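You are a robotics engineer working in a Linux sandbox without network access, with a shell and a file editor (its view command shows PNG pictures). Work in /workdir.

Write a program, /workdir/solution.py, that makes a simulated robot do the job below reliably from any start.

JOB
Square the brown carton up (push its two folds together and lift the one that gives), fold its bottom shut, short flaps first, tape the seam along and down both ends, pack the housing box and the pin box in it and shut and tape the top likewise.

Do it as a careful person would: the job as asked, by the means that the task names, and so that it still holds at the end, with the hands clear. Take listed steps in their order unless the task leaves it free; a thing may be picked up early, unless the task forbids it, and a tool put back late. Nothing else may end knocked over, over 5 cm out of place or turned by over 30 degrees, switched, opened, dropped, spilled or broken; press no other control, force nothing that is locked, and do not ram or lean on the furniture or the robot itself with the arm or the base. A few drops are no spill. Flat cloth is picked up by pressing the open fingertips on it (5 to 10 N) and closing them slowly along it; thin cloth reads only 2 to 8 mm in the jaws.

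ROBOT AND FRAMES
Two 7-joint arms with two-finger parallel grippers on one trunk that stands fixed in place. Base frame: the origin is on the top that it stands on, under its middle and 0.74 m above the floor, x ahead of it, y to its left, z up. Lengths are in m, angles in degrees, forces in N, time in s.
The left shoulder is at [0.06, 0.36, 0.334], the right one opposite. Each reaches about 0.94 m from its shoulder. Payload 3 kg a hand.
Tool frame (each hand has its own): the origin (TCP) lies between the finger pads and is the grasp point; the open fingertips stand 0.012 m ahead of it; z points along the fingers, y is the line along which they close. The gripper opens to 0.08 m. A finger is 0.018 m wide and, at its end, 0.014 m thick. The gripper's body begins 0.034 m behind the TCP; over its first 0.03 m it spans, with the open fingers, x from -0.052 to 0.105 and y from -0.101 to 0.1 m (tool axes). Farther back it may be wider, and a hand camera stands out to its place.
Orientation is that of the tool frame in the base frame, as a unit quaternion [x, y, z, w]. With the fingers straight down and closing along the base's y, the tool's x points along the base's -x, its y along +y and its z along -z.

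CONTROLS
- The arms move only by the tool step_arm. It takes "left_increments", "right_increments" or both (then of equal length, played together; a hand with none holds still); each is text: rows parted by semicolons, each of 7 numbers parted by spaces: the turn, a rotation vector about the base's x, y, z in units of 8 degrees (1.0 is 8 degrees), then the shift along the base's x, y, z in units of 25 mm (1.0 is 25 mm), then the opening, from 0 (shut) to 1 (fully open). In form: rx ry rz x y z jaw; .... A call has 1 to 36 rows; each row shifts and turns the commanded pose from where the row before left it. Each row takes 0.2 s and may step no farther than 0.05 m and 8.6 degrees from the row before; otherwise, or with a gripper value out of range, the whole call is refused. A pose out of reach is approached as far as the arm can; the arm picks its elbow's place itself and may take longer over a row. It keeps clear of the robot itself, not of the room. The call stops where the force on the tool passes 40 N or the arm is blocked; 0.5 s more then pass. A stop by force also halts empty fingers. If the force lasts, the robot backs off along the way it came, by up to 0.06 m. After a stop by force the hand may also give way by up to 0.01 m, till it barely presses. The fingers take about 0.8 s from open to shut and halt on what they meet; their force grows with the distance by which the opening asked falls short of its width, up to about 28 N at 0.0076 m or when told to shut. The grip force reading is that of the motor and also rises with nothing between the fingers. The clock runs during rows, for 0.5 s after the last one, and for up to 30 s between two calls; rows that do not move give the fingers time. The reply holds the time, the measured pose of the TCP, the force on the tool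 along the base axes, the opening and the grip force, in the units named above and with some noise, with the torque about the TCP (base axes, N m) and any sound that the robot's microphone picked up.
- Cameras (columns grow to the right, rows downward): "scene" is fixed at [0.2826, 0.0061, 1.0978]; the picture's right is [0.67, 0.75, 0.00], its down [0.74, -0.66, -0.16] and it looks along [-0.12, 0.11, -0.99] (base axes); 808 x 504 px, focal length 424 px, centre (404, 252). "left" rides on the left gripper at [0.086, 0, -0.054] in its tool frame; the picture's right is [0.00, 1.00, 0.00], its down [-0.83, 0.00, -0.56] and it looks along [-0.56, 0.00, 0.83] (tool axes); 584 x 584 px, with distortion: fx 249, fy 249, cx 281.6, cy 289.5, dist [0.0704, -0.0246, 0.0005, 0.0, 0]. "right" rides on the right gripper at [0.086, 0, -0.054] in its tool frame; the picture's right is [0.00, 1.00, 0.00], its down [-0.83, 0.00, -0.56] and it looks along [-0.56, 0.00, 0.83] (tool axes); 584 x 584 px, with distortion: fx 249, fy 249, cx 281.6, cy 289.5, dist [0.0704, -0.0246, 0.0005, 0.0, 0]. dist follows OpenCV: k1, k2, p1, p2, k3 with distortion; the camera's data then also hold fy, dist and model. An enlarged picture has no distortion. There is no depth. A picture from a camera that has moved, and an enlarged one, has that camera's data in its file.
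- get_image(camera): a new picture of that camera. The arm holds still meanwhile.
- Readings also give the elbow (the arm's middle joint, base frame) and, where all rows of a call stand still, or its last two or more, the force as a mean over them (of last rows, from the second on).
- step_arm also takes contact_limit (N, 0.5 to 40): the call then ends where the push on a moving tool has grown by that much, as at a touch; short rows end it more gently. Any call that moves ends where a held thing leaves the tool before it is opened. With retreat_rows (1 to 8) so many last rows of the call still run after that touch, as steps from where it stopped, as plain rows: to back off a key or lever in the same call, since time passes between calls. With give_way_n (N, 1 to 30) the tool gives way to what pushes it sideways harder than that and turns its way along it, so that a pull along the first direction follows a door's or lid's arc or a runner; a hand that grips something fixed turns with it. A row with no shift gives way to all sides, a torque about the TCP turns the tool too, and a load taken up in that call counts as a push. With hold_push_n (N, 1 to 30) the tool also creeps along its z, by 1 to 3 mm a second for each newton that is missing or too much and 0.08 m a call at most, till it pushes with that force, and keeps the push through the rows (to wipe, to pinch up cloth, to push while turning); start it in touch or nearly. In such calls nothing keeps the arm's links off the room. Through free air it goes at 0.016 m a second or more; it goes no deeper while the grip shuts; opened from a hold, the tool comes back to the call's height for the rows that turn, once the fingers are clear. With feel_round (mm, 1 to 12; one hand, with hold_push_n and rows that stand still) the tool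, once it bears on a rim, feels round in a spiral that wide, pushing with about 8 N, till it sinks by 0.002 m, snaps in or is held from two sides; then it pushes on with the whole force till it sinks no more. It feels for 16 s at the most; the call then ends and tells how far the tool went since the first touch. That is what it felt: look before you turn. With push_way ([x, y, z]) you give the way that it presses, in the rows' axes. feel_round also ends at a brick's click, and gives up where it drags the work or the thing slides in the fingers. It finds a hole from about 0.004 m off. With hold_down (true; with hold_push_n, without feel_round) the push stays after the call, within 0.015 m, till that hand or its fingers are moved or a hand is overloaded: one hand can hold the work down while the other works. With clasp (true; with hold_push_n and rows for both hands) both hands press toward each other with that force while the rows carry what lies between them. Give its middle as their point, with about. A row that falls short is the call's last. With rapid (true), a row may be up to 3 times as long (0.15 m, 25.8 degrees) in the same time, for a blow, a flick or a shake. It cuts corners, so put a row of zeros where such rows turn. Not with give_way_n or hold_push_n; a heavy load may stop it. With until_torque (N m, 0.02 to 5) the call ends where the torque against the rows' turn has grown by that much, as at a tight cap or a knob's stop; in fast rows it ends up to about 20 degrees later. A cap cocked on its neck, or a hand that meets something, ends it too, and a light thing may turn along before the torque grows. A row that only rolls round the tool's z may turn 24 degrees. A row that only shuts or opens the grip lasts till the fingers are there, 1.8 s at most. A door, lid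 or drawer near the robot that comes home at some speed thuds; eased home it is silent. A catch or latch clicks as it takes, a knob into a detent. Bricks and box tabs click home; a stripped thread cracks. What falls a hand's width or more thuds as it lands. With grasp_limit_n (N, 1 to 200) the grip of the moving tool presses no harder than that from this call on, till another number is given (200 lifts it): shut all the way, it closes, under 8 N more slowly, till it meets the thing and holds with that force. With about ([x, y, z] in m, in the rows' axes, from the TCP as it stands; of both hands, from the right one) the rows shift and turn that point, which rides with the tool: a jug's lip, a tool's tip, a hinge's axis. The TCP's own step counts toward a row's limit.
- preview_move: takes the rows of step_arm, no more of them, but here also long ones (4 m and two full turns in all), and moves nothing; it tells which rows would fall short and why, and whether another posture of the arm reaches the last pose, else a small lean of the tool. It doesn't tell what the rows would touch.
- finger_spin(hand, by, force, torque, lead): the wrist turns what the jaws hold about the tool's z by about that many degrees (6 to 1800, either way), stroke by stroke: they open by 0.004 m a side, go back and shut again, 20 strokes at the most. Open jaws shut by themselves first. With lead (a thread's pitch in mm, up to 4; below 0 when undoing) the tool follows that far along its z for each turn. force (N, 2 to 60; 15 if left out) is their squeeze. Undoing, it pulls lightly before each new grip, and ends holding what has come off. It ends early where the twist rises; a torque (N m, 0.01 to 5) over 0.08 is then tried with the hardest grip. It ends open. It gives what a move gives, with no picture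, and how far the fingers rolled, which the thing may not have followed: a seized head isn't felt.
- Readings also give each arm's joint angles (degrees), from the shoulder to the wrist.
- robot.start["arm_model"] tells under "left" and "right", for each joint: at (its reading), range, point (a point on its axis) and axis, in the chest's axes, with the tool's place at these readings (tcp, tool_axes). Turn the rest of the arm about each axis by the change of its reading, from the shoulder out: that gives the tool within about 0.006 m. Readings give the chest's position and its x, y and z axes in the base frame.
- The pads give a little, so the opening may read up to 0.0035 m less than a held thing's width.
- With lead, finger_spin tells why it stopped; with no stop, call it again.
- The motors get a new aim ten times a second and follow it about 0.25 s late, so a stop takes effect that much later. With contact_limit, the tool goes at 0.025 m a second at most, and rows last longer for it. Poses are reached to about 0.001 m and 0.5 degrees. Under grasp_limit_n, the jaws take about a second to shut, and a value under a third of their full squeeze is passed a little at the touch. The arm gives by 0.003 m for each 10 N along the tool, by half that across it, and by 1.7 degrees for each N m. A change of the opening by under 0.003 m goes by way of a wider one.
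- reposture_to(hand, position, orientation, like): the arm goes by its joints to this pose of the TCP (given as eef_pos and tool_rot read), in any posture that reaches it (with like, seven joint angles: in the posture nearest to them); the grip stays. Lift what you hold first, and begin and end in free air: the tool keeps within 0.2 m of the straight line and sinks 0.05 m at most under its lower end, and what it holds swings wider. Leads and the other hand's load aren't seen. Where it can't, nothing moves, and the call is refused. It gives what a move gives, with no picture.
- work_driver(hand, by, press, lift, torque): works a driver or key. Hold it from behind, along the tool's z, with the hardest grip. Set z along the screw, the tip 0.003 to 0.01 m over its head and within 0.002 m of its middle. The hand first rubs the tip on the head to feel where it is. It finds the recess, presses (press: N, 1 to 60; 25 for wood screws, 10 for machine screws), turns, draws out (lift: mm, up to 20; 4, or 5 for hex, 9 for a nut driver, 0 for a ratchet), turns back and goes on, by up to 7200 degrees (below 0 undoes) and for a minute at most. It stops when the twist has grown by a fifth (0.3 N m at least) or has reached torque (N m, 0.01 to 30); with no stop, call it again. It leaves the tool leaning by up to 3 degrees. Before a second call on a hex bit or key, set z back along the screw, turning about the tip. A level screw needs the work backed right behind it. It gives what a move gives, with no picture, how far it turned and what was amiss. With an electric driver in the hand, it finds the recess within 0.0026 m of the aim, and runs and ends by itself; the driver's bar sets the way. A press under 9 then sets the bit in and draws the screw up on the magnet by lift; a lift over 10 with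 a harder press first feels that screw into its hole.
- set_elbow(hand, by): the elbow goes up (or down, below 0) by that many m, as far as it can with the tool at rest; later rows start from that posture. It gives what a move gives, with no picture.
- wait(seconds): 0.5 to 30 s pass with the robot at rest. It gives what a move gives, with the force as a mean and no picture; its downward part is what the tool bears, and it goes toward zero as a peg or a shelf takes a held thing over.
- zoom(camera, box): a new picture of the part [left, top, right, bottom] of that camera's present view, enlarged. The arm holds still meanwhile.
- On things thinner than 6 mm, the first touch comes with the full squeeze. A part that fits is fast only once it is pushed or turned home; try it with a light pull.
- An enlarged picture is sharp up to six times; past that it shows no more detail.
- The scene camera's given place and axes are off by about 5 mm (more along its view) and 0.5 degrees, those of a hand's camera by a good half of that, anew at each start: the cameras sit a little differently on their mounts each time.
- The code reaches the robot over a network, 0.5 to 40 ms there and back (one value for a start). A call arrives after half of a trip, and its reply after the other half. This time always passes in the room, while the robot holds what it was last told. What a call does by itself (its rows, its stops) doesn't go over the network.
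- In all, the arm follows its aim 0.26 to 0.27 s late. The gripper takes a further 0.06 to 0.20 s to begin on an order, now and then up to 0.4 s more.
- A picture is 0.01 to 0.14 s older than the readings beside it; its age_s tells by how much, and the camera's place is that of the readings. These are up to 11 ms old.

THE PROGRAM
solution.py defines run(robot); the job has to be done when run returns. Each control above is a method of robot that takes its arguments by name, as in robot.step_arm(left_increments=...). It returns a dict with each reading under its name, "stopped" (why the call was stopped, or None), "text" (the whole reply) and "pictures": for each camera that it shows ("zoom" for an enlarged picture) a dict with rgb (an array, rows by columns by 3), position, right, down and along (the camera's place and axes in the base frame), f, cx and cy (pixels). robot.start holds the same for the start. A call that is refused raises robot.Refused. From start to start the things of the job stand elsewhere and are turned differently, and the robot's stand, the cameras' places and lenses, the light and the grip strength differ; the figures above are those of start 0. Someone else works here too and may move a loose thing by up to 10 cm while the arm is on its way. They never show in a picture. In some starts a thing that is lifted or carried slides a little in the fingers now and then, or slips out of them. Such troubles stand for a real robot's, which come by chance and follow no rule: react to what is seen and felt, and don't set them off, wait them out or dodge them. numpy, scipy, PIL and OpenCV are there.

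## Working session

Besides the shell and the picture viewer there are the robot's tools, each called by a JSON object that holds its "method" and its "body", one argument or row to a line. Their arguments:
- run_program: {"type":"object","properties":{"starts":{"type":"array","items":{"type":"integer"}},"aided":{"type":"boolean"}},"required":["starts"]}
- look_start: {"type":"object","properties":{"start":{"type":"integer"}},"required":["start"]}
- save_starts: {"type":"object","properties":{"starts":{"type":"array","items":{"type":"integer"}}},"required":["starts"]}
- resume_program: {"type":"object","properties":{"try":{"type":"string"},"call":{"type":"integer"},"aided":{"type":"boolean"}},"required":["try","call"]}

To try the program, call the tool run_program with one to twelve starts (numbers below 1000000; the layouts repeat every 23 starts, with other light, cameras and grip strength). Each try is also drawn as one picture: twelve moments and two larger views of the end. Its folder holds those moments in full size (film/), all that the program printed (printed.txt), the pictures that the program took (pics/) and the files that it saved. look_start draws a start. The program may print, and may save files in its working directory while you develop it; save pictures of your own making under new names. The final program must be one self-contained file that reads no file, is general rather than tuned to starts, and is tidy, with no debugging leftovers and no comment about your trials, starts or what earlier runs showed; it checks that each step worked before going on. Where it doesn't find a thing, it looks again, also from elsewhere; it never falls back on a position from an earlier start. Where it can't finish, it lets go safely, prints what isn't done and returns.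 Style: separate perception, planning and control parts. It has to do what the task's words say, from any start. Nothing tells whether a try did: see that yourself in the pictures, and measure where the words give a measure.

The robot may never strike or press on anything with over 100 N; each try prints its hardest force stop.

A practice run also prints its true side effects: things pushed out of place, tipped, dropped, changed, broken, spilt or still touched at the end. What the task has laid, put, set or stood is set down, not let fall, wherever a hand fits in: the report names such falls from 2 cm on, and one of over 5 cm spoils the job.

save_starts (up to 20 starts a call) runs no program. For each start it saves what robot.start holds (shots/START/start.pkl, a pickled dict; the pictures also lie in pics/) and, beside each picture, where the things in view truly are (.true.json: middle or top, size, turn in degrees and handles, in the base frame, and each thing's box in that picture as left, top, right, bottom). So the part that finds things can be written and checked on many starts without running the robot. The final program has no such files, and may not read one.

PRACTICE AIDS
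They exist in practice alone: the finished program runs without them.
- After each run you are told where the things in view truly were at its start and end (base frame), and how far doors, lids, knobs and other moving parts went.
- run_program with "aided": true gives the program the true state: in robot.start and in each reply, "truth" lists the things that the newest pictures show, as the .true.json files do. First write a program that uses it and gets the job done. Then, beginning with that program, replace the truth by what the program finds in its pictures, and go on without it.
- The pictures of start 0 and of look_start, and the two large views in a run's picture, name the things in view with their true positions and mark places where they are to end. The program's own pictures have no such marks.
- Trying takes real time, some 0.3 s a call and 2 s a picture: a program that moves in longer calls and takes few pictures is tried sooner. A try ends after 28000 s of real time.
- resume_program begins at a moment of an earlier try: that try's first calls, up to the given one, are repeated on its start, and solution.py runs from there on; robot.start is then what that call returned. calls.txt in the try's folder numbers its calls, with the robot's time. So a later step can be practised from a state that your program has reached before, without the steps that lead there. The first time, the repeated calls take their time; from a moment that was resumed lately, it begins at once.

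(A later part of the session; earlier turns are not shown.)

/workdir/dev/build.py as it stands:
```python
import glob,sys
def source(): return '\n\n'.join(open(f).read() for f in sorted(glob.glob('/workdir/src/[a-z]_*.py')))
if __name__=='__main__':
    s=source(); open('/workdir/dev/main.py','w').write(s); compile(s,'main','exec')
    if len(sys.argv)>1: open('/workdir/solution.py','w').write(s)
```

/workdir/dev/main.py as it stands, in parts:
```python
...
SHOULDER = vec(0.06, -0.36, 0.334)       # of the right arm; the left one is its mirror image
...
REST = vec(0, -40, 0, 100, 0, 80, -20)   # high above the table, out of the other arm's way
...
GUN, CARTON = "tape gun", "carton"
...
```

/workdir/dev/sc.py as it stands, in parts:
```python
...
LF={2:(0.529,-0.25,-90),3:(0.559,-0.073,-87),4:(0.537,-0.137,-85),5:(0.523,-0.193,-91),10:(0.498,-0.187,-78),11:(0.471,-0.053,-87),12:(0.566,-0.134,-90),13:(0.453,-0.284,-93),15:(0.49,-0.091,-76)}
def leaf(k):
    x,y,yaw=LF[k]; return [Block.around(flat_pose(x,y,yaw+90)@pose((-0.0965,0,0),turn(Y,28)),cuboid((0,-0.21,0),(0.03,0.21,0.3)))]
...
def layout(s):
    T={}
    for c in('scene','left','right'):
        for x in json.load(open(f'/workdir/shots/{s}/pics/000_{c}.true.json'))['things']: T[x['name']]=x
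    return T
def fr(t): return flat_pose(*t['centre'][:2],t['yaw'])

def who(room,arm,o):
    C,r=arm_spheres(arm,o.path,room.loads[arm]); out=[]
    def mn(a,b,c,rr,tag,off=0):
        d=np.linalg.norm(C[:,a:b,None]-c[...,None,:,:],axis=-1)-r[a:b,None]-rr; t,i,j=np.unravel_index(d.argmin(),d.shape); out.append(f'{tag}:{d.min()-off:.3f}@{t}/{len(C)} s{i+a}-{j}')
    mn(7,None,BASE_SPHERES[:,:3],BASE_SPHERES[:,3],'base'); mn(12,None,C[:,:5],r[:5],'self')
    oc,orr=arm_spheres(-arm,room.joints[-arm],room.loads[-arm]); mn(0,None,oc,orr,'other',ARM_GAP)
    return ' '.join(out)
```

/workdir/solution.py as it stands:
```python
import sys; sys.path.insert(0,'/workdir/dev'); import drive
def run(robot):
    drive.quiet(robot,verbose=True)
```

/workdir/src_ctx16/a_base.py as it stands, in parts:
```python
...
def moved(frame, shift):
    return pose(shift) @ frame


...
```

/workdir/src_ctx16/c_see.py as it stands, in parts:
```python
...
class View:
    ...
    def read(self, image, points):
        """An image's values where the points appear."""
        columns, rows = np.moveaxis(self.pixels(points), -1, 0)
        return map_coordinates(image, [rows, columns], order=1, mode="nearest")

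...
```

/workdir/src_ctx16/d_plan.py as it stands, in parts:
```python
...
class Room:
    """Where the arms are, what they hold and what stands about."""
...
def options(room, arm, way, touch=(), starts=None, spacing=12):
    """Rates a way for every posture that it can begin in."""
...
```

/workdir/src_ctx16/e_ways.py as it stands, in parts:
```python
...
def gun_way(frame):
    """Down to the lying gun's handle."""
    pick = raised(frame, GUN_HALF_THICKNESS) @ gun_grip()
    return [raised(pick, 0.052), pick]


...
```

```bash
cd /workdir; cat src/a_base.py; cat dev/sc.py
```

```text
"""Square up a flat carton, tape its bottom, pack two boxes into it and tape its top.

Parts, in this order: geometry, the robot's body, the things' shapes, perception,
planning, control, and the job itself. Lengths are in m, angles in degrees, and
poses are 4 x 4 matrices in the base frame.
"""
import itertools
import re
from contextlib import contextmanager, suppress
from dataclasses import dataclass, field, replace

import cv2
import numpy as np
from scipy.ndimage import map_coordinates
from scipy.spatial.transform import Rotation


class Trouble(Exception):
    """A step has not worked."""


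class Blocked(Trouble):
    """A move could not be made as planned. What the hand holds is still in it."""


class Slipped(Trouble):
    """A held thing has left the fingers."""


# ======================================================================================
# Geometry
# ======================================================================================

X, Y, Z = np.eye(3)
MIRROR = np.diag([1.0, -1.0, 1.0, 1.0])


def vec(*values):
    return np.array(values, float)


def cos(angle):
    return np.cos(np.radians(angle))


def sin(angle):
    return np.sin(np.radians(angle))


def wrap(angle, period=360):
    return (angle + period / 2) % period - period / 2


def turn(axis, angle):
    return Rotation.from_rotvec(np.asarray(axis) * np.radians(angle)).as_matrix()


def axes(z, x):
    """The orientation whose z points along z and whose x is nearest to x."""
    z = z / np.linalg.norm(z)
    x = x - z * (x @ z)
    x = x / np.linalg.norm(x)
    return np.column_stack([x, np.cross(z, x), z])


def pose(place=(0, 0, 0), rotation=np.eye(3)):
    result = np.eye(4)
    result[:3, :3], result[:3, 3] = rotation, place
    return result


def flat_pose(x, y, yaw):
    return pose((x, y, 0), turn(Z, yaw))


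def yaw_of(frame):
    return np.degrees(np.arctan2(frame[1, 0], frame[0, 0]))


def moved(frame, shift):
    return pose(shift) @ frame


def carry_points(frame, points):
    return np.asarray(points) @ frame[:3, :3].T + frame[:3, 3]


def mirrored(frame, side):
    """The frame itself for the left side (+1), its mirror image for the right (-1)."""
    return frame if side > 0 else MIRROR @ frame @ MIRROR


def difference(start, end):
    """Shift and rotation vector (degrees) that lead from one pose to another."""
    spin = Rotation.from_matrix(end[:3, :3] @ start[:3, :3].T).as_rotvec(degrees=True)
    return end[:3, 3] - start[:3, 3], spin


def steps_between(start, end, stride, swing):
    shift, spin = difference(start, end)
    return max(1, int(np.ceil(max(np.linalg.norm(shift) / stride, np.linalg.norm(spin) / swing) - 1e-6)))


def subdivide(way, stride, swing):
    poses = [way[0]]
    for start, end in zip(way, way[1:]):
        shift, spin = difference(start, end)
        count = steps_between(start, end, stride, swing)
        for part in np.arange(1, count + 1) / count:
            poses.append(pose(start[:3, 3] + shift * part, turn(spin, part) @ start[:3, :3]))
    return poses


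def cuboid(low, high):
    return np.array(list(itertools.product(*zip(low, high))), float)


# ======================================================================================
# The robot's body
# ======================================================================================

LEFT, RIGHT = 1, -1                      # an arm is named by its side; -arm is the other one
ARM_NAME = {LEFT: "left", RIGHT: "right"}
SHOULDER = vec(0.06, -0.36, 0.334)       # of the right arm; the left one is its mirror image
JOINT_LOW = vec(-164, -99, -164, 6, -164, -33, -209)
JOINT_HIGH = vec(164, 99, 164, 174, 164, 179, 119)
UPPER_ARM, ELBOW_STEP, FOREARM, WRIST_STEP, TOOL_LENGTH = 0.316, 0.0825, 0.384, 0.088, 0.207
REST = vec(0, -40, 0, 100, 0, 80, -20)   # high above the table, out of the other arm's way
JAW_SPAN, FINGER_TIP, FINGER_THICKNESS, FINGER_HALF_WIDTH = 0.08, 0.012, 0.014, 0.009

# Spheres (x, y, z, radius) that cover the hand (tool frame) and the fixed parts (base frame).
HAND_SPHERES = np.array([[0, y, -0.066, 0.034] for y in (-0.068, -0.034, 0, 0.034, 0.068)]
                        + [[0.088, 0, -0.058, 0.02], [0.055, 0, -0.07, 0.014], [-0.04, 0, -0.064, 0.02]]
                        + [[0, y, -0.012, 0.014] for y in (-0.045, 0, 0.045)])
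BASE_SPHERES = np.array([[x, y, z, r] for y in (-0.36, 0.36) for x, z, r in (
    (0.06, 0.05, 0.094), (0.06, 0.12, 0.088), (0.06, 0.19, 0.056), (0.06, 0.26, 0.056), (-0.02, 0.06, 0.08))])
POST_SPHERES = np.array([[0, 0, 0.03, 0.055], [0, 0, 0.08, 0.055], [0.03, 0, 0.14, 0.035],
                         [-0.03, 0, 0.14, 0.04], [-0.09, 0, 0.14, 0.04], [-0.15, 0, 0.95, 0.1]]
                        + [[0.018 - 0.24 * z, 0, z, 0.03] for z in np.arange(0.18, 0.9, 0.04)])
WEB, ELBOW, FORE, WRIST, HAND, LOAD = 5, 7, 9, 14, 20, 31      # where these parts begin in an arm's list of spheres
NO_LOAD = np.zeros((0, 4))


def _about(axis, radians):
    i, j = (axis + 1) % 3, (axis + 2) % 3
    result = np.zeros(np.shape(radians) + (3, 3))
    result[..., axis, axis] = 1
    result[..., i, i] = result[..., j, j] = np.cos(radians)
    result[..., j, i] = np.sin(radians)
    result[..., i, j] = -result[..., j, i]
    return result


class Chain:
    """The right arm's links for one posture or for an array of postures."""

    def __init__(self, joints):
        angles = np.radians(np.asarray(joints, float))
        self.turns = [_about(2, angles[..., 0])]
        for i in range(1, 7):
            self.turns.append(self.turns[-1] @ _about(1 if i % 2 else 2, angles[..., i]))
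        upper, fore, wrist = self.turns[2], self.turns[3], self.turns[5]
        self.elbow = SHOULDER + upper[..., 2] * UPPER_ARM + upper[..., 0] * ELBOW_STEP
        self.wrist = self.elbow - fore[..., 0] * ELBOW_STEP + fore[..., 2] * FOREARM
        self.flange = self.wrist - wrist[..., 0] * WRIST_STEP
        self.tcp = self.flange + wrist[..., 2] * TOOL_LENGTH
        self.axes = np.stack([r[..., 1 if i % 2 else 2] for i, r in enumerate(self.turns)], -2)

    def jacobian(self):
        shoulder = np.broadcast_to(SHOULDER, self.tcp.shape)
        pivots = np.stack([shoulder] * 3 + [self.elbow, self.wrist, self.wrist, self.flange], -2)
        shifts = np.cross(self.axes, self.tcp[..., None, :] - pivots)
        return np.concatenate([shifts, 0.3 * self.axes], -1).swapaxes(-1, -2)


def tool_pose(arm, joints):
    chain = Chain(joints)
    return mirrored(pose(chain.tcp, chain.turns[6]), -arm)


def arm_spheres(arm, joints, load=NO_LOAD):
    """Centres and radii of the spheres that cover an arm, its hand and what the hand holds."""
    chain = Chain(joints)
    _, lift, upper, bend, fore, side, roll = np.moveaxis(chain.axes, -2, 0)
    links = ([(SHOULDER + lift * d, 0.065) for d in (0.06, -0.06)]
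             + [(SHOULDER + upper * d, 0.06) for d in (0.1, 0.17, 0.24)]
             + [(SHOULDER + upper * 0.075 + lift * d, 0.058) for d in (0.045, -0.045)]
             + [(chain.elbow + bend * d, 0.062) for d in (0.05, -0.05)]
             + [(chain.wrist - fore * d + side * s, r) for d, s, r in (
                 (0.31, 0, 0.06), (0.23, 0, 0.06), (0.17, 0.05, 0.045), (0.12, 0.08, 0.035),
                 (0.06, 0.08, 0.04), (0, 0.075, 0.052), (0, 0, 0.055))]
             + [(chain.flange + roll * d, 0.047) for d in (-0.04, 0.01, 0.06, 0.09)])
    flip = vec(1, -arm, 1)
    held = np.vstack([HAND_SPHERES, load])
    on_tool = chain.tcp[..., None, :] + (held[:, :3] * flip) @ chain.turns[6].swapaxes(-1, -2)
    centres = np.concatenate([np.stack([c for c, _ in links], -2), on_tool], -2)
    return centres * flip, np.r_[[r for _, r in links], held[:, 3]]


def joint_margin(joints):
    return np.minimum(joints - JOINT_LOW, JOINT_HIGH - joints).min(-1)


def postures(arm, tool, spacing=10):
    """Postures that reach a pose, about `spacing` degrees apart (closed form over the last joint)."""
    tool = mirrored(tool, -arm)
    q7 = np.radians(np.arange(JOINT_LOW[6], JOINT_HIGH[6], 0.5))
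    r6 = tool[:3, :3] @ _about(2, -q7)
    wrist = tool[:3, 3] - tool[:3, 2] * TOOL_LENGTH + r6[..., 0] * WRIST_STEP - SHOULDER
    upper, fore = np.hypot(UPPER_ARM, ELBOW_STEP), np.hypot(FOREARM, ELBOW_STEP)
    found = []
    with np.errstate(invalid="ignore", divide="ignore"):
        q4 = (np.arccos(((wrist ** 2).sum(1) - upper ** 2 - fore ** 2) / (2 * upper * fore))
              + np.arctan2(ELBOW_STEP, UPPER_ARM) + np.arctan2(ELBOW_STEP, FOREARM))
        across = ELBOW_STEP * (np.cos(q4) - 1) - UPPER_ARM * np.sin(q4)
        along = ELBOW_STEP * np.sin(q4) + UPPER_ARM * np.cos(q4) + FOREARM
        w6 = np.einsum("nji,nj->ni", r6, wrist)
        for bend, lean in itertools.product((1, -1), repeat=2):
            q6 = np.arctan2(-w6[:, 0], w6[:, 2]) + bend * np.arccos(along / np.hypot(w6[:, 0], w6[:, 2]))
            r5 = r6 @ _about(1, -q6)
            w5 = np.einsum("nji,nj->ni", r5, wrist)
            q5 = np.arctan2(-w5[:, 1] / across, w5[:, 0] / across)
            r3 = r5 @ _about(2, -q5) @ _about(1, -q4)
            q1 = np.arctan2(lean * r3[:, 1, 2], lean * r3[:, 0, 2])
            q2 = lean * np.arccos(np.clip(r3[:, 2, 2], -1, 1))
            q3 = np.arctan2(lean * r3[:, 2, 1], -lean * r3[:, 2, 0])
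            q6 = (q6 + np.pi / 2) % (2 * np.pi) - np.pi / 2
            last = None
            joints = np.degrees(np.c_[q1, q2, q3, q4, q5, q6, q7])
            for candidate in joints[joint_margin(joints) > 3]:
                if last is None or np.abs(candidate - last).max() > spacing:
                    found.append(candidate)
                    last = candidate
    return np.reshape(found, (-1, 7))


def follow(arm, starts, poses):
    """How the arm tracks poses from each start posture: joint paths and the worst pose errors."""
    joints, path, worst = np.array(starts, float), [], 0
    for target in poses:
        target = mirrored(target, -arm)
        for _ in range(2):
            chain = Chain(joints)
            jacobian, off = chain.jacobian(), target[:3, :3] @ chain.turns[6].swapaxes(-1, -2)
            twist = (off - off.swapaxes(-1, -2))[:, [2, 0, 1], [1, 2, 0]]
            error = np.c_[target[:3, 3] - chain.tcp, 0.15 * twist]
            gram = jacobian @ jacobian.swapaxes(-1, -2) + 2e-5 * np.eye(6)
            step = np.degrees(jacobian.swapaxes(-1, -2) @ np.linalg.solve(gram, error[..., None]))[..., 0]
            joints = joints + step / np.maximum(1, np.abs(step).max(1, keepdims=True) / 8)
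        path.append(joints)
        worst = np.maximum(worst, np.linalg.norm(error, axis=1))
    return np.stack(path, 1), worst
from main import *
import time,sys
np.set_printoptions(precision=4,suppress=True,linewidth=200)
LF={2:(0.529,-0.25,-90),3:(0.559,-0.073,-87),4:(0.537,-0.137,-85),5:(0.523,-0.193,-91),10:(0.498,-0.187,-78),11:(0.471,-0.053,-87),12:(0.566,-0.134,-90),13:(0.453,-0.284,-93),15:(0.49,-0.091,-76)}
def leaf(k):
    x,y,yaw=LF[k]; return [Block.around(flat_pose(x,y,yaw+90)@pose((-0.0965,0,0),turn(Y,28)),cuboid((0,-0.21,0),(0.03,0.21,0.3)))]
def mkroom(side,boxes=True):
    r=Room({1:REST,-1:REST})
    if side<0: r.blocks.update({k:leaf(k) for k in (10,11,13,15)})
    if boxes: r.blocks.update(h=[Block.around(flat_pose(0.215,-side*0.295,0),box_shape(BOX_SIZE['housing box'])[0])],p=[Block.around(flat_pose(0.215,-side*0.385,0),box_shape(BOX_SIZE['pin box'])[0])])
    return r
def say(o): return 'none' if not o else f"{o[0].score:.2f} n{sum(x.score>0.5 for x in o)} {o[0].path[0].round().astype(int).tolist()}->{o[0].path[-1].round().astype(int).tolist()}"
def parts(room,arm,o,touch=()):
    P=o.path; S=P[::3]; C,r=arm_spheres(arm,S,room.loads[arm]); f=np.vstack([BASE_SPHERES,POST_SPHERES])
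    g=lambda a,b:(C[:,a:b],r[a:b])
    d=dict(jm=joint_margin(P).min(),dex=np.linalg.svd(Chain(S).jacobian(),compute_uv=False)[:,-1].min(),base=sphere_gap(*g(ELBOW,LOAD),BASE_SPHERES[:,:3],BASE_SPHERES[:,3]).min()-FOOT_GAP,post=sphere_gap(*g(2,None),POST_SPHERES[:,:3],POST_SPHERES[:,3]).min(),self=sphere_gap(*g(12,None),*g(0,5)).min(),web=sphere_gap(*g(HAND,None),*g(5,7)).min(),fold=sphere_gap(*g(HAND,None),*g(FORE,WRIST)).min(),tab=(C[:,:HAND,2]-r[:HAND]).min(),htab=(C[:,HAND:HAND+8,2]-r[HAND:HAND+8]).min())
    oc,orr=arm_spheres(-arm,np.atleast_2d(room.joints[-arm]),room.loads[-arm]); d['other']=sphere_gap(C,r-ARM_GAP*(np.arange(len(r))>=LOAD),oc.reshape(-1,3),np.tile(orr+ARM_GAP*(np.arange(len(orr))<LOAD),len(oc))).min()
    for k,b in room.blocks.items(): d[k]=min(x.gaps(*g(0,HAND if k in touch else None)).min() for x in b)
    return ' '.join(f'{k}:{v:.3f}' for k,v in d.items() if k in('jm','dex') or v<0.035)
def best(room,arm,way,touch=(),**kw):
    o=options(room,arm,way,touch,**kw); return say(o)+(' '+parts(room,arm,o[0],touch) if o else '')

import json
def layout(s):
    T={}
    for c in('scene','left','right'):
        for x in json.load(open(f'/workdir/shots/{s}/pics/000_{c}.true.json'))['things']: T[x['name']]=x
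    return T
def fr(t): return flat_pose(*t['centre'][:2],t['yaw'])

def who(room,arm,o):
    C,r=arm_spheres(arm,o.path,room.loads[arm]); out=[]
    def mn(a,b,c,rr,tag,off=0):
        d=np.linalg.norm(C[:,a:b,None]-c[...,None,:,:],axis=-1)-r[a:b,None]-rr; t,i,j=np.unravel_index(d.argmin(),d.shape); out.append(f'{tag}:{d.min()-off:.3f}@{t}/{len(C)} s{i+a}-{j}')
    mn(7,None,BASE_SPHERES[:,:3],BASE_SPHERES[:,3],'base'); mn(12,None,C[:,:5],r[:5],'self')
    oc,orr=arm_spheres(-arm,room.joints[-arm],room.loads[-arm]); mn(0,None,oc,orr,'other',ARM_GAP)
    return ' '.join(out)
```

```bash
cd /workdir; sed -n 192,256p runs/100_start118/log.txt | cut -c1-330
```

```text
   [285] l p[0.1845, -0.0701, 0.2033] F[-0.6, 1.2, 9.5] rp
   [286] l p[0.1842, -0.0701, 0.2033] F[-0.4, 1.9, 9.1] rp
   [287|pic27] find_gun [0.279, -0.46, 4.366] a0.93 v1.00 | 
   [287] plan right 0.22 [69, -9, -100, 165, 153, -3, -189]
   [288] l p[0.1844, -0.0702, 0.2032] F[0.1, 1.6, 11.4] rp
   [289] l p[0.1846, -0.0702, 0.2033] F[-0.6, 1.4, 9.5] rp
   [290] l p[0.1842, -0.0702, 0.2033] F[-0.6, 0.8, 9.6] rp
   [290] REFUSED reposture_to it found no way there; nothing moved right [30, -24, -88, 130, 124, 2, -149] [69, -9, -100, 165, 153, -3, -189] jm:8.825 dex:0.023 base:0.029 self:0.015 tape gun:0.012 base:0.045@9/10 s25-1 self:0.015@9/10 s16-1 other:0.115@0/10 s0-20
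   [291] l p[0.1844, -0.0702, 0.2032] F[-0.5, 3.5, 14.7] o0.042 q[15, -19, 67, 159, 13, 9, 28] r p[0.3532, -0.6904, 0.1645] F[0.9, -0.3, 1.1] o0.0702 q[43, -14, -89, 147, 126, 3, -152] 
   [292] l p[0.1843, -0.0702, 0.2032] F[-0.1, -0.4, 11.0] rp
   [292] REFUSED reposture_to it found no way there; nothing moved right [54, -8, -90, 158, 132, 3, -160] [69, -9, -100, 165, 153, -3, -189] jm:8.825 dex:0.023 base:0.029 self:0.015 tape gun:0.012 base:0.045@9/10 s25-1 self:0.015@9/10 s16-1 other:0.137@0/10 s0-20
   [293] l p[0.1844, -0.0702, 0.2033] F[-0.8, 0.1, 9.6] o0.042 q[15, -19, 67, 159, 13, 9, 28] r p[0.276, -0.5171, 0.0819] F[0.2, 0.6, -1.0] o0.0702 q[55, -6, -84, 165, 133, 2, -160] 
   [294] l p[0.1842, -0.0702, 0.2032] F[0.7, 1.1, 10.5] rp
   [294] REFUSED reposture_to it found no way there; nothing moved right [56, -6, -83, 167, 137, 1, -166] [69, -9, -100, 165, 153, -3, -189] jm:7.400 dex:0.020 base:0.029 self:0.015 tape gun:0.012 base:0.045@9/10 s25-1 self:0.015@9/10 s16-1 other:0.139@0/10 s0-20
   [295] l p[0.1845, -0.0703, 0.2033] F[-0.9, 1.3, 9.5] o0.042 q[15, -19, 67, 159, 13, 9, 28] r p[0.256, -0.4925, 0.0752] F[-0.3, 0.8, 0.1] o0.0702 q[65, -8, -96, 165, 149, -2, -184]  right hand out of reach, approached as far as the arm can: row 3 (row 3: the arm would meet the robot's body; short by 0.005 m and 1.0 degrees)
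   [296] l p[0.1845, -0.0703, 0.2033] F[-0.6, 0.9, 9.5] o0.042 M[-0.6, 1.2, 9.8] q[15, -19, 67, 159, 13, 9, 28] r p[0.256, -0.4925, 0.0752] F[0.0, 0.2, 0.5] o0.0603 M[0.1, 0.0, 0.2] q[65, -8, -96, 165, 149, -2, -184] 
   [297] r p[0.2563, -0.4902, 0.0624] F[0.8, 0.4, 21.3] o0.0602 q[78, -11, -110, 164, 142, 0, -178] {'contact_limit': 6} stopped in row 4 (right hand): the force on the tool passed its limit at 44 N (the readings are from after the stop); the commanded pose is now the measured one
While trying to tape the bottom: stopped in row 4 (right hand): the force on the tool passed its limit at 44 N (the readings are from after the stop); the commanded pose is now the measured one.
   [298] l p[0.1841, -0.0708, 0.2066] F[-0.8, 0.2, 4.9] o0.0598 M[0.2, 0.5, 5.5] q[16, -20, 66, 159, 13, 10, 27] r p[0.2567, -0.49, 0.0637] F[3.9, 1.7, 11.7] o0.0602 M[3.7, 0.5, 12.1] q[82, -9, -112, 165, 144, 0, -178] 
   [299] l p[0.1839, -0.0708, 0.3166] F[0.1, 0.1, 0.2] o0.06 q[33, -34, 46, 153, 20, 32, 19] r p[0.2567, -0.49, 0.0637] F[3.9, 1.3, 10.9] o0.0603 q[82, -9, -112, 165, 144, 0, -178] 
   [300] r p[0.2574, -0.4901, 0.0628] F[-1.0, -1.0, 12.6] o0.0722 M[-1.0, -0.5, 11.7] q[80, -10, -111, 164, 143, 0, -178] 
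   [301] r p[0.2536, -0.4899, 0.0747] F[0.8, -0.3, -0.1] o0.0722 q[64, -10, -95, 165, 146, -3, -180]  right hand out of reach, approached as far as the arm can: row 2 (row 2: the arm would meet the robot's body; short by 0.009 m and 0.0 degrees)
   [308|pic28] fit_carton [0.19, -0.049, -3.926, 0.758, 94.776, 94.927, 53.295, 54.605] a0.93 v1.00 | 
   [311] l p[0.1855, -0.0691, 0.2958] F[0.2, -0.2, 0.6] o0.0797 M[-0.0, -0.2, 0.2] q[16, -44, 61, 153, 60, 39, -32] 
   [312] l p[0.1872, -0.0687, 0.2742] F[0.6, -0.1, 0.2] o0.0797 q[20, -35, 57, 154, 62, 35, -54] 
   [313] l p[0.1874, -0.0685, 0.2573] F[0.4, 0.7, -0.1] o0.0732 q[18, -32, 60, 154, 65, 32, -57] {'contact_limit': 30}
   [314] l p[0.1872, -0.0688, 0.252] F[-0.1, -0.6, 0.6] o0.065 q[18, -32, 62, 155, 66, 30, -55] {'contact_limit': 30}
   [315] l p[0.1873, -0.0689, 0.2474] F[1.2, 0.0, 1.1] o0.0568 q[17, -31, 63, 155, 66, 29, -54] {'contact_limit': 30}
   [316] l p[0.1863, -0.0696, 0.2429] F[0.1, 0.1, 1.9] o0.0502 q[16, -31, 65, 155, 66, 27, -52] {'contact_limit': 30}
   [317] l p[0.1871, -0.0691, 0.2378] F[-0.1, -0.7, 3.0] o0.0442 q[16, -30, 66, 155, 67, 26, -50] {'contact_limit': 30}
   [318] l p[0.1865, -0.0692, 0.2313] F[-0.2, -0.1, 3.5] o0.0393 q[14, -30, 68, 155, 67, 24, -47] {'contact_limit': 30}
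   [319] l p[0.1858, -0.0687, 0.2261] F[-0.7, 0.0, 3.9] o0.0352 q[13, -29, 71, 155, 68, 22, -44] {'contact_limit': 30}
   [320] l p[0.1863, -0.0687, 0.2197] F[-0.4, 0.0, 4.9] o0.0327 q[12, -28, 73, 155, 68, 20, -43] {'contact_limit': 30}
   [321] l p[0.1859, -0.0695, 0.2138] F[1.2, 2.4, 5.6] o0.0303 q[10, -28, 76, 155, 68, 19, -40] {'contact_limit': 30}
   [322] l p[0.1857, -0.0697, 0.2081] F[-0.2, 0.1, 6.2] o0.0303 q[8, -27, 78, 155, 70, 18, -41] {'contact_limit': 30}
   [323] l p[0.1858, -0.0696, 0.2029] F[-0.1, -1.0, 9.9] o0.0298 M[0.1, -0.0, 8.9] q[7, -26, 80, 155, 70, 16, -41] {'hold_push_n': 11, 'hold_down': True}
   [324] l p[0.1857, -0.0695, 0.2029] F[0.4, -0.4, 10.1] rp
   [325] l p[0.186, -0.0695, 0.2029] F[0.2, -0.8, 9.6] rp
   [326|pic29] find_gun [0.283, -0.455, 2.815] a0.93 v1.00 | 
   [327] l p[0.1857, -0.0695, 0.2029] F[-0.3, -1.0, 8.9] rp
   [328] l p[0.1859, -0.0695, 0.2029] F[-0.3, 0.0, 9.0] rp
   [329] l p[0.1859, -0.0695, 0.2028] F[0.3, -1.1, 10.4] o0.0298 M[0.3, -0.6, 9.9] q[7, -26, 79, 155, 70, 16, -41] r p[0.327, -0.4414, 0.1058] F[0.3, 0.3, 0.1] o0.0 T-0.01 M[-0.0, -0.0, 0.1] g24 q[5, 2, -17, 155, -9, 58, -98] 
   [330] l p[0.1859, -0.0695, 0.2028] F[0.3, -0.2, 10.6] o0.0298 q[7, -26, 79, 155, 70, 16, -41] r p[0.326, -0.4416, 0.0882] F[-1.6, -0.1, 0.5] o0.0 T-0.03 g25 q[5, 6, -17, 155, -9, 54, -98] {'contact_limit': 10}
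   [331] l p[0.1859, -0.0695, 0.2029] F[0.4, 0.0, 9.1] o0.0298 q[7, -26, 79, 155, 70, 16, -41] r p[0.3268, -0.4417, 0.0755] F[-0.2, -0.3, 0.4] o0.0 T0.03 g25 q[5, 8, -16, 154, -8, 52, -98] {'contact_limit': 2.5} stopped in row 8 (right hand): the force on the tool changed by as much as was asked; the commanded pose now lies on t
   [332] l p[0.1859, -0.0695, 0.2029] F[-0.4, 0.0, 10.2] o0.0298 M[0.2, -0.4, 9.9] q[7, -26, 79, 155, 70, 16, -41] r p[0.3268, -0.4417, 0.0755] F[-2.9, -0.2, 7.7] o0.0 T-0.01 M[-1.9, 0.1, 7.9] g25 q[5, 8, -16, 154, -8, 52, -98] {'hold_push_n': 8}
   [333] l p[0.1858, -0.0695, 0.2029] F[0.3, 0.6, 10.3] o0.0298 q[7, -26, 79, 155, 70, 16, -41] r p[0.3398, -0.4471, 0.0758] F[-2.8, 1.2, 8.1] o0.0 T0.03 g25 q[4, 10, -16, 152, -8, 53, -99] {'hold_push_n': 8}
   [334] l p[0.1858, -0.0695, 0.2028] F[-0.5, 0.1, 10.0] o0.0298 q[7, -26, 79, 155, 70, 16, -41] r p[0.3399, -0.4473, 0.1036] F[-0.5, 0.6, 0.1] o0.0 T0.04 g25 q[4, 4, -17, 152, -9, 57, -98] 
   [335] l p[0.1857, -0.0695, 0.2028] F[0.8, 0.5, 13.4] rp
   [336] l p[0.1859, -0.0695, 0.2028] F[0.7, 0.5, 10.1] rp
   [337|pic30] find_gun [0.295, -0.46, 2.862] a0.92 v1.00 | 
   [337] plan right 0.47 [70, -12, -124, 164, -148, -3, 90]
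   [338] l p[0.1858, -0.0694, 0.2028] F[0.4, 0.2, 9.6] rp
   [339] l p[0.1858, -0.0694, 0.2028] F[1.1, 0.1, 9.7] rp
   [340] l p[0.1858, -0.0694, 0.2028] F[0.3, -0.8, 9.2] rp
   [341] l p[0.1858, -0.0694, 0.2029] F[0.2, -0.5, 10.1] rp
   [341] REFUSED reposture_to it found no way there; nothing moved right [27, -26, -138, 126, -153, -20, 91] [70, -12, -124, 164, -148, -3, 90] jm:9.699 dex:0.033 self:0.023 tape gun:0.012 base:0.052@9/10 s25-1 self:0.023@9/10 s16-1 other:0.137@0/10 s0-20
   [342] l p[0.1858, -0.0694, 0.2028] F[0.8, -0.6, 9.5] o0.0298 q[7, -26, 79, 155, 70, 16, -41] r p[0.1864, -0.7224, 0.1176] F[0.8, -0.8, 0.4] o0.0 T0.03 g25 q[47, -19, -136, 142, -144, -14, 83] 
   [343] l p[0.1861, -0.0694, 0.2028] F[-0.4, 1.7, 12.0] rp
   [343] REFUSED reposture_to it found no way there; nothing moved right [57, -15, -130, 154, -141, -8, 80] [70, -12, -124, 164, -148, -3, 90] jm:9.699 dex:0.033 self:0.023 tape gun:0.012 base:0.052@9/10 s25-1 self:0.023@9/10 s16-1 other:0.164@0/10 s0-20
   [344] l p[0.186, -0.0695, 0.2028] F[0.1, 1.8, 10.1] o0.0298 q[7, -26, 80, 155, 70, 16, -41] r p[0.261, -0.4781, 0.0714] F[-0.3, -0.5, 0.5] o0.0 T0.0 g24 q[65, -13, -123, 166, -141, -2, 79] 
   [345] l p[0.186, -0.0695, 0.2028] F[-0.2, 1.5, 10.5] o0.0298 M[-0.3, 1.2, 10.4] q[7, -26, 80, 155, 70, 16, -41] r p[0.2611, -0.4781, 0.0714] F[-0.5, 0.8, 0.2] o0.0603 M[0.0, 0.1, 0.0] q[65, -13, -123, 166, -141, -2, 79] 
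   [346] l p[0.186, -0.0695, 0.2028] F[-0.5, 1.1, 10.4] o0.0298 q[7, -26, 80, 155, 70, 16, -41] r p[0.2617, -0.4759, 0.0259] F[-0.3, 0.1, -0.1] o0.0603 q[74, -26, -135, 164, -142, 10, 73] {'contact_limit': 6}
   [347] l p[0.186, -0.0695, 0.2028] F[-1.1, 1.5, 11.9] o0.0298 q[7, -26, 80, 155, 70, 16, -41] r p[0.2614, -0.4755, 0.0188] F[0.1, -0.9, 1.7] o0.0603 q[74, -28, -136, 164, -142, 12, 73] {'contact_limit': 3} stopped in row 10 (right hand): the force on the tool changed by as much as was asked; the commanded pose now lies on the 
   [348] l p[0.186, -0.0695, 0.2028] F[0.0, 1.0, 11.1] o0.0298 M[-0.2, 1.0, 10.3] q[7, -26, 80, 155, 70, 16, -41] r p[0.2621, -0.4753, 0.0188] F[-1.9, -0.8, 1.9] o0.0221 T0.06 M[-0.1, -0.6, 0.5] g33 q[74, -29, -136, 164, -142, 12, 73] 
   [349] l p[0.186, -0.0695, 0.2028] F[-0.1, 0.9, 9.8] o0.0298 q[7, -26, 80, 155, 70, 16, -41] r p[0.2612, -0.4767, 0.072] F[0.5, -0.3, -4.2] o0.0221 T-0.09 g33 q[68, -12, -123, 165, -146, -2, 86] 
```

```bash
cd /workdir; cat > dev/tg.py <<'E'
import sys; sys.path.insert(0,'/workdir/dev')
from sc import *
for s in range(23):
    T=layout(s); g=[t for n,t in T.items() if n=='tape gun' or n.startswith('tape gun')][0]
    f=fr(g); arm=1 if f[1,3]>0 else -1
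    room=Room({1:REST,-1:REST})
    if s in LF: room.blocks['leaf']=leaf(s)
    out=f[:2,3]-(SHOULDER[0],-arm*SHOULDER[1]); out=np.r_[out/np.linalg.norm(out),0]
    r=[]
    for by in (0,0.015,0.022,0.029,0.035):
        o=options(room,arm,gun_way(moved(f,out*by)),(GUN,'table'))
        r.append(f'{o[0].score:.2f}' if o else 'none')
        if by==0: w=(who(room,arm,o[0]),o[0].path[0].round().astype(int).tolist()) if o else ''
        if o and o[0].score>0.9: break
    print(s,f[:2,3].round(3),g['yaw'],r,w)
E
cd dev; python3 tg.py; cd ..; grep -h "REFUSED rep" runs/09*/log.txt runs/100*/log.txt runs/08*/log.txt | grep -o "self:[0-9.-]*@[0-9/]* s[0-9-]*" | sort | uniq -c | sort -k2 | head -50
```

```text
      6 self:0.015@9/10 s14-1
      3 self:0.015@9/10 s16-1
      2 self:0.023@9/10 s16-1
      1 self:0.025@0/10 s16-1
      1 self:0.026@9/10 s14-1
      1 self:0.043@0/10 s16-1
      1 self:0.046@0/10 s16-1
      1 self:0.050@0/10 s16-1
      2 self:0.053@0/10 s16-1
      1 self:0.062@9/10 s15-1
      1 self:0.075@0/10 s13-1
      1 self:0.075@9/10 s12-2
      1 self:0.078@0/10 s14-1
      1 self:0.079@0/10 s16-1
      1 self:0.082@0/10 s13-1
      2 self:0.085@9/10 s13-1
      1 self:0.086@0/10 s13-1
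      1 self:0.088@9/10 s13-0
      1 self:0.088@9/10 s13-1
      1 self:0.089@9/10 s13-1
      1 self:0.091@0/10 s10-2
      1 self:0.093@0/10 s15-0
      1 self:0.096@0/10 s15-1
      1 self:0.096@9/10 s12-1
      3 self:0.098@9/10 s12-1
      1 self:0.099@9/10 s12-1
      1 self:0.100@9/10 s12-1
      1 self:0.102@9/10 s12-1
      1 self:0.111@9/10 s13-0
      1 self:0.117@9/10 s15-0
      1 self:0.136@5/10 s12-2
      1 self:0.143@9/10 s12-1
      1 self:0.146@9/10 s10-1
      1 self:0.148@9/10 s15-1
      1 self:0.153@0/10 s10-1
      1 self:0.154@0/10 s15-0
      1 self:0.154@9/10 s15-0
      1 self:0.165@0/10 s12-2
      1 self:0.168@0/10 s12-2
      3 self:0.170@0/10 s12-2
      6 self:0.171@0/10 s12-2
      1 self:0.172@0/10 s12-2
      1 self:0.182@1/10 s12-1
      1 self:0.184@0/10 s12-2
      1 self:0.199@0/10 s15-0
      1 self:0.217@0/10 s10-3
      1 self:0.236@0/10 s10-4
      1 self:0.260@0/10 s10-4
      1 self:0.271@9/10 s12-4
      1 self:0.279@9/10 s12-4Traceback (most recent call last):
  File "/workdir/dev/tg.py", line 4, in <module>
    T=layout(s); g=[t for n,t in T.items() if n=='tape gun' or n.startswith('tape gun')][0]
                   ~~~~~~~~~~~~~~~~~~~~~~~~~~~~~~~~~~~~~~~~~~~~~~~~~~~~~~~~~~~~~~~~~~~~~^^^
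IndexError: list index out of range
```

```bash
cd /workdir/dev; python3 -c "
from sc import *
print(list(layout(3)))"; sed -i "s/if n=='tape gun' or n.startswith('tape gun')/if 'gun' in n and 'centre' in t/" tg.py; python3 tg.py
```

```text
['housing box', 'brown carton inside', 'pin box', 'leaflet', 'clipboard', 'brown carton left top flap', 'brown carton front top flap']Traceback (most recent call last):
  File "/workdir/dev/tg.py", line 4, in <module>
    T=layout(s); g=[t for n,t in T.items() if 'gun' in n and 'centre' in t][0]
                   ~~~~~~~~~~~~~~~~~~~~~~~~~~~~~~~~~~~~~~~~~~~~~~~~~~~~~~~~^^^
IndexError: list index out of range
```

```bash
cd /workdir/dev; sed -n 1,45p dry.py | cut -c1-260; cat d2.sh
```

```text
"""kinematic dry run"""
import main,pickle,sys,traceback,inspect
from sc import *
LOG=[]; PATHS=[]
def caller():
    return '/'.join(f.function for f in inspect.stack(0)[2:9][::-1] if f.filename.endswith('main.py') and f.function not in('attempt','go','shift','begin','approach','view_from'))
class Bot:
    Refused=KeyError
    def __init__(s,k): s.start=pickle.load(open(f'/workdir/shots/{k}/start.pkl','rb'))
class FRig(Rig):
    def tool(s,arm): return tool_pose(arm,s.room.joints[arm])
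    def force(s,arm):
        c=caller()
        if 'square_up' in c: return vec(0,arm*22,0)
        return vec(0,0,4)
    def opening(s,arm):
        c=caller(); return 0.053 if 'box' in c else 0.022 if 'gun' in c else 0.013
    def view(s,arm=None): return None
    def _swing(s,arm,goal,most): s.room.joints[arm]=np.array(goal,float); return True
    def feel(s,arm,by,**k): s.shift(arm,np.array(by)*0.55); return True
    def bear(s,arm,d,f,way=None,**k):
        s.sounds+=['rip']*3
        if way: s.play({arm:way})
    def play(s,ways,**k):
        for arm,way in ways.items():
            T=[s.tool(arm)]
            for a,b in zip(way,way[1:]):
                sh,sp=difference(a,b); T.append(pose(T[-1][:3,3]+sh,turn(sp,1)@T[-1][:3,:3]))
            if len(T)<2: continue
            P,e=follow(arm,s.room.joints[arm][None],subdivide(T,*FINE)); P=P[0]
            g=s.room.clearance(arm,P,('table',*s.room.blocks)).min() if len(ways)==1 else 1
            if e[0]>0.005 or joint_margin(P).min()<2 or g<0: LOG.append(f'!{caller()} err{e[0]:.3f} jm{joint_margin(P).min():.0f} gap{g:.3f}')
            s.room.joints[arm]=P[-1]; PATHS.append(P)
        return False
def truth(k):
    T=layout(k); side=1 if T['housing box']['centre'][1]<0 else -1
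    F={n:fr(T[n]) for n in BOX_SIZE}
    import json,os
    G=json.load(open('/workdir/dev/layouts.json'))[str(k)]
    F[GUN]=flat_pose(*G['gun']); F[CARTON]=flat_pose(*G['flat'])
    return side,F,G.get('leaf')
def leafblock(x,y,yaw): return [Block.around(flat_pose(x,y,yaw+90)@pose((-0.0965,0,0),turn(Y,28)),cuboid((-0.008,-0.25,0),(0.05,0.25,0.3)))]
def dry(k,upto=99,first=0):
    side,F,lf=truth(k); main.Rig=FRig; job=Job(Bot(k)); b=job.bench
    def survey():
cd /workdir; python3 dev/build.py; cd dev; export OMP_NUM_THREADS=1 OPENBLAS_NUM_THREADS=1
(python3 dry.py $1 $3 > /tmp/a.txt 2>&1 & python3 dry.py $2 $3 > /tmp/b.txt 2>&1; wait); cat /tmp/a.txt /tmp/b.txt
```

```bash
cd /workdir/dev; sed -i "s/^    T=layout(s); g=.*/    G=json.load(open('layouts.json'))[str(s)]['gun']; g=dict(centre=G[:2],yaw=G[2])/" tg.py; python3 tg.py; cd ..; grep -h "find_gun" runs/09*/log.txt runs/100*/log.txt | head -30
```

```text
0 [0.085 0.588] 190 ['0.52', '0.45', '0.52', '0.59', '0.66'] ('base:0.077@7/8 s24-5 self:0.129@0/8 s16-1 other:0.452@0/8 s0-0', [-20, 27, -55, 147, -154, -25, -86])
1 [0.085 0.538] 190 ['0.57', '0.66', '0.63', '0.59', '0.55'] ('base:0.033@7/8 s24-5 self:0.117@0/8 s16-0 other:0.477@7/8 s0-0', [-77, 15, 26, 158, 139, -23, -2])
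2 [ 0.164 -0.586] 10.0 ['0.91'] ('base:0.063@7/8 s24-0 self:0.133@2/8 s16-0 other:0.488@7/8 s1-0', [-105, 16, 10, 152, -148, -18, 44])
3 [ 0.277 -0.457] 5 ['0.21', '0.54', '0.70', '0.78', '0.80'] ('base:0.037@7/8 s25-0 self:0.011@0/8 s16-0 other:0.477@7/8 s0-0', [-113, 9, 82, 166, 152, -3, -189])
4 [ 0.251 -0.562] 6 ['0.97'] ('base:0.081@7/8 s24-0 self:0.112@4/8 s16-0 other:0.494@7/8 s1-0', [-93, 14, 16, 155, -137, -13, 53])
5 [ 0.243 -0.574] -3.0 ['1.13'] ('base:0.084@7/8 s24-0 self:0.102@1/8 s16-0 other:0.491@7/8 s1-0', [-104, 14, 25, 155, -142, -11, 66])
6 [0.085 0.538] 190 ['0.57', '0.66', '0.63', '0.59', '0.55'] ('base:0.033@7/8 s24-5 self:0.117@0/8 s16-0 other:0.477@7/8 s0-0', [-77, 15, 26, 158, 139, -23, -2])
7 [0.085 0.538] 190 ['0.57', '0.66', '0.63', '0.59', '0.55'] ('base:0.033@7/8 s24-5 self:0.117@0/8 s16-0 other:0.477@7/8 s0-0', [-77, 15, 26, 158, 139, -23, -2])
8 [0.085 0.538] 190 ['0.57', '0.66', '0.63', '0.59', '0.55'] ('base:0.033@7/8 s24-5 self:0.117@0/8 s16-0 other:0.477@7/8 s0-0', [-77, 15, 26, 158, 139, -23, -2])
9 [ 0.164 -0.586] 10.0 ['0.91'] ('base:0.063@7/8 s24-0 self:0.133@2/8 s16-0 other:0.488@7/8 s1-0', [-105, 16, 10, 152, -148, -18, 44])
10 [ 0.227 -0.554] 27.0 ['0.81', '0.78', '0.76', '0.68', '0.65'] ('base:0.071@7/8 s24-0 self:0.146@6/8 s16-0 other:0.500@0/8 s0-0', [-80, 16, 2, 152, -142, -20, 38])
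11 [ 0.194 -0.513] 13 ['-0.16', '0.32', '0.54', '0.77', '0.96'] ('base:0.011@7/8 s24-0 self:0.029@0/8 s16-1 other:0.460@0/8 s0-0', [35, -21, -94, 167, 132, -11, -206])
12 [ 0.255 -0.6  ] 34.0 ['0.86', '1.01'] ('base:0.130@7/8 s24-0 self:0.112@0/8 s15-0 other:0.419@0/8 s4-0', [-142, -61, 98, 160, 93, 72, -156])
13 [ 0.151 -0.52 ] 15 ['none', '-0.01', '0.21', '0.43', '0.63'] 
14 [ 0.164 -0.586] 10.0 ['0.91'] ('base:0.063@7/8 s24-0 self:0.133@2/8 s16-0 other:0.488@7/8 s1-0', [-105, 16, 10, 152, -148, -18, 44])
15 [ 0.246 -0.492] 3.0 ['0.32', '0.63', '0.73', '0.79', '0.82'] ('base:0.033@7/8 s24-0 self:0.015@0/8 s16-0 other:0.473@0/8 s1-0', [-128, 12, 85, 166, 146, -5, -194])
16 [0.085 0.588] 190 ['0.52', '0.45', '0.52', '0.59', '0.66'] ('base:0.077@7/8 s24-5 self:0.129@0/8 s16-1 other:0.452@0/8 s0-0', [-20, 27, -55, 147, -154, -25, -86])
17 [0.085 0.538] 190 ['0.57', '0.66', '0.63', '0.59', '0.55'] ('base:0.033@7/8 s24-5 self:0.117@0/8 s16-0 other:0.477@7/8 s0-0', [-77, 15, 26, 158, 139, -23, -2])
18 [0.085 0.538] 190 ['0.57', '0.66', '0.63', '0.59', '0.55'] ('base:0.033@7/8 s24-5 self:0.117@0/8 s16-0 other:0.477@7/8 s0-0', [-77, 15, 26, 158, 139, -23, -2])
19 [0.085 0.588] 190 ['0.52', '0.45', '0.52', '0.59', '0.66'] ('base:0.077@7/8 s24-5 self:0.129@0/8 s16-1 other:0.452@0/8 s0-0', [-20, 27, -55, 147, -154, -25, -86])
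20 [0.085 0.538] 190 ['0.57', '0.66', '0.63', '0.59', '0.55'] ('base:0.033@7/8 s24-5 self:0.117@0/8 s16-0 other:0.477@7/8 s0-0', [-77, 15, 26, 158, 139, -23, -2])
21 [ 0.164 -0.586] 10.0 ['0.91'] ('base:0.063@7/8 s24-0 self:0.133@2/8 s16-0 other:0.488@7/8 s1-0', [-105, 16, 10, 152, -148, -18, 44])
22 [0.085 0.538] 190 ['0.57', '0.66', '0.63', '0.59', '0.55'] ('base:0.033@7/8 s24-5 self:0.117@0/8 s16-0 other:0.477@7/8 s0-0', [-77, 15, 26, 158, 139, -23, -2])
   [299|pic4] find_gun [0.156, -0.517, 14.664] a0.90 v1.00 | 
   [314|pic5] find_gun [0.171, -0.541, 14.463] a0.91 v1.00 | 
   [297|pic26] find_gun [0.195, -0.516, 13.488] a0.95 v1.00 | 
   [308|pic27] find_gun [0.204, -0.525, 13.506] a0.96 v1.00 | 
   [668|pic56] find_gun [0.203, -0.524, 13.78] a0.94 v1.00 | 
   [303|pic28] find_gun [0.159, -0.517, 14.673] a0.95 v1.00 | 
   [318|pic29] find_gun [0.173, -0.539, 12.15] a0.94 v1.00 | 
   [444|pic35] find_gun [0.173, -0.538, 12.767] a0.96 v1.00 | 
   [570|pic41] find_gun [0.173, -0.538, 13.49] a0.96 v1.00 | 
   [690|pic47] find_gun [0.174, -0.537, 14.311] a0.95 v1.00 | 
   [817|pic54] find_gun [0.173, -0.536, 15.525] a0.95 v1.00 | 
   [948|pic60] find_gun [0.174, -0.536, 16.35] a0.95 v1.00 | 
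   [1076|pic66] find_gun [0.173, -0.534, 17.375] a0.93 v1.00 | 
   [1212|pic73] find_gun [0.173, -0.534, 18.063] a0.94 v1.00 | 
   [290|pic26] find_gun [0.085, 0.586, 190.59] a0.95 v1.00 | 
   [290|pic27] find_gun [0.087, 0.536, 190.663] a0.93 v0.91 | 
   [612|pic51] find_gun [0.088, 0.535, 191.29] a0.90 v0.90 | 
   [304|pic4] find_gun [0.159, -0.518, 14.708] a0.96 v1.00 | 
   [319|pic5] find_gun [0.171, -0.542, 14.122] a0.96 v1.00 | 
   [291|pic3] find_gun [0.086, 0.586, 190.521] a0.93 v1.00 | 
   [291|pic3] find_gun [0.086, 0.586, 190.547] a0.96 v1.00 | 
   [265|pic26] find_gun [0.158, -0.517, 14.552] a0.95 v1.00 | 
   [280|pic27] find_gun [0.173, -0.54, 14.423] a0.96 v1.00 | 
   [614|pic53] find_gun [0.173, -0.539, 15.194] a0.95 v1.00 | 
   [287|pic27] find_gun [0.279, -0.46, 4.366] a0.93 v1.00 | 
   [326|pic29] find_gun [0.283, -0.455, 2.815] a0.93 v1.00 | 
   [337|pic30] find_gun [0.295, -0.46, 2.862] a0.92 v1.00 | 
   [648|pic54] find_gun [0.298, -0.459, 3.14] a0.93 v1.00 | 
   [261|pic25] find_gun [0.086, 0.586, 190.941] a0.96 v1.00 | 
   [643|pic53] find_gun [0.081, 0.584, 191.955] a0.95 v1.00 | 
```

```bash
cd /workdir; ls runs/100_start131 | grep -v "fit_\|state_"; sed -n 295,300p runs/100_start118/calls.txt | cut -c1-300; cat dev/build.py; python3 - <<'E'
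import os,re,glob
# which layouts have had a whole try
done={}
for d in sorted(glob.glob('/workdir/runs/*_start*')):
    f=d+'/log.txt'
    if os.path.exists(f):
        L=open(f).read()
        if '== 0 ' in L:
            s=int(d.split('start')[1]); done.setdefault(s%23,[]).append((os.path.basename(d),'OK' if '== reached 12' in L else 'x',L.count('While')))
for k in range(23): print(k,done.get(k))
E
```

```text
calls.txt
film
film.png
log.txt
pics
printed.txt
solution.py
295 613.6 s step_arm
296 615.1 s step_arm
297 616.4 s step_arm
298 618.4 s step_arm
299 621.5 s step_arm
300 623.5 s step_arm
import glob,sys
def source(): return '\n\n'.join(open(f).read() for f in sorted(glob.glob('/workdir/src/[a-z]_*.py')))
if __name__=='__main__':
    s=source(); open('/workdir/dev/main.py','w').write(s); compile(s,'main','exec')
    if len(sys.argv)>1: open('/workdir/solution.py','w').write(s)
0 None
1 [('076_start1', 'x', 5), ('077_start1', 'x', 11), ('091_start47', 'OK', 0)]
2 [('081_start25', 'x', 8), ('085_start25', 'x', 0), ('088_start25', 'x', 0)]
3 [('085_start72', 'x', 0), ('100_start118', 'OK', 1)]
4 [('077_start4', 'x', 6), ('081_start27', 'OK', 1)]
5 [('085_start51', 'x', 0)]
6 [('077_start6', 'OK', 14)]
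7 [('081_start30', 'x', 8), ('085_start30', 'x', 0), ('089_start30', 'OK', 3)]
8 None
9 None
10 None
11 [('085_start57', 'x', 0), ('091_start34', 'OK', 1)]
12 None
13 [('085_start82', 'x', 0), ('086_start82', 'x', 0), ('089_start82', 'x', 8), ('091_start36', 'x', 8), ('100_start105', 'OK', 0)]
14 None
15 [('076_start15', 'x', 9), ('077_start15', 'x', 8), ('081_start38', 'x', 8), ('085_start38', 'x', 0), ('086_start38', 'x', 0), ('087_start38', 'x', 0), ('089_start38', 'OK', 2)]
16 [('091_start39', 'x', 8), ('100_start131', 'OK', 1), ('100_start62', 'OK', 7)]
17 [('085_start63', 'x', 0), ('089_start63', 'x', 9)]
18 None
19 None
20 None
21 None
22 None
```

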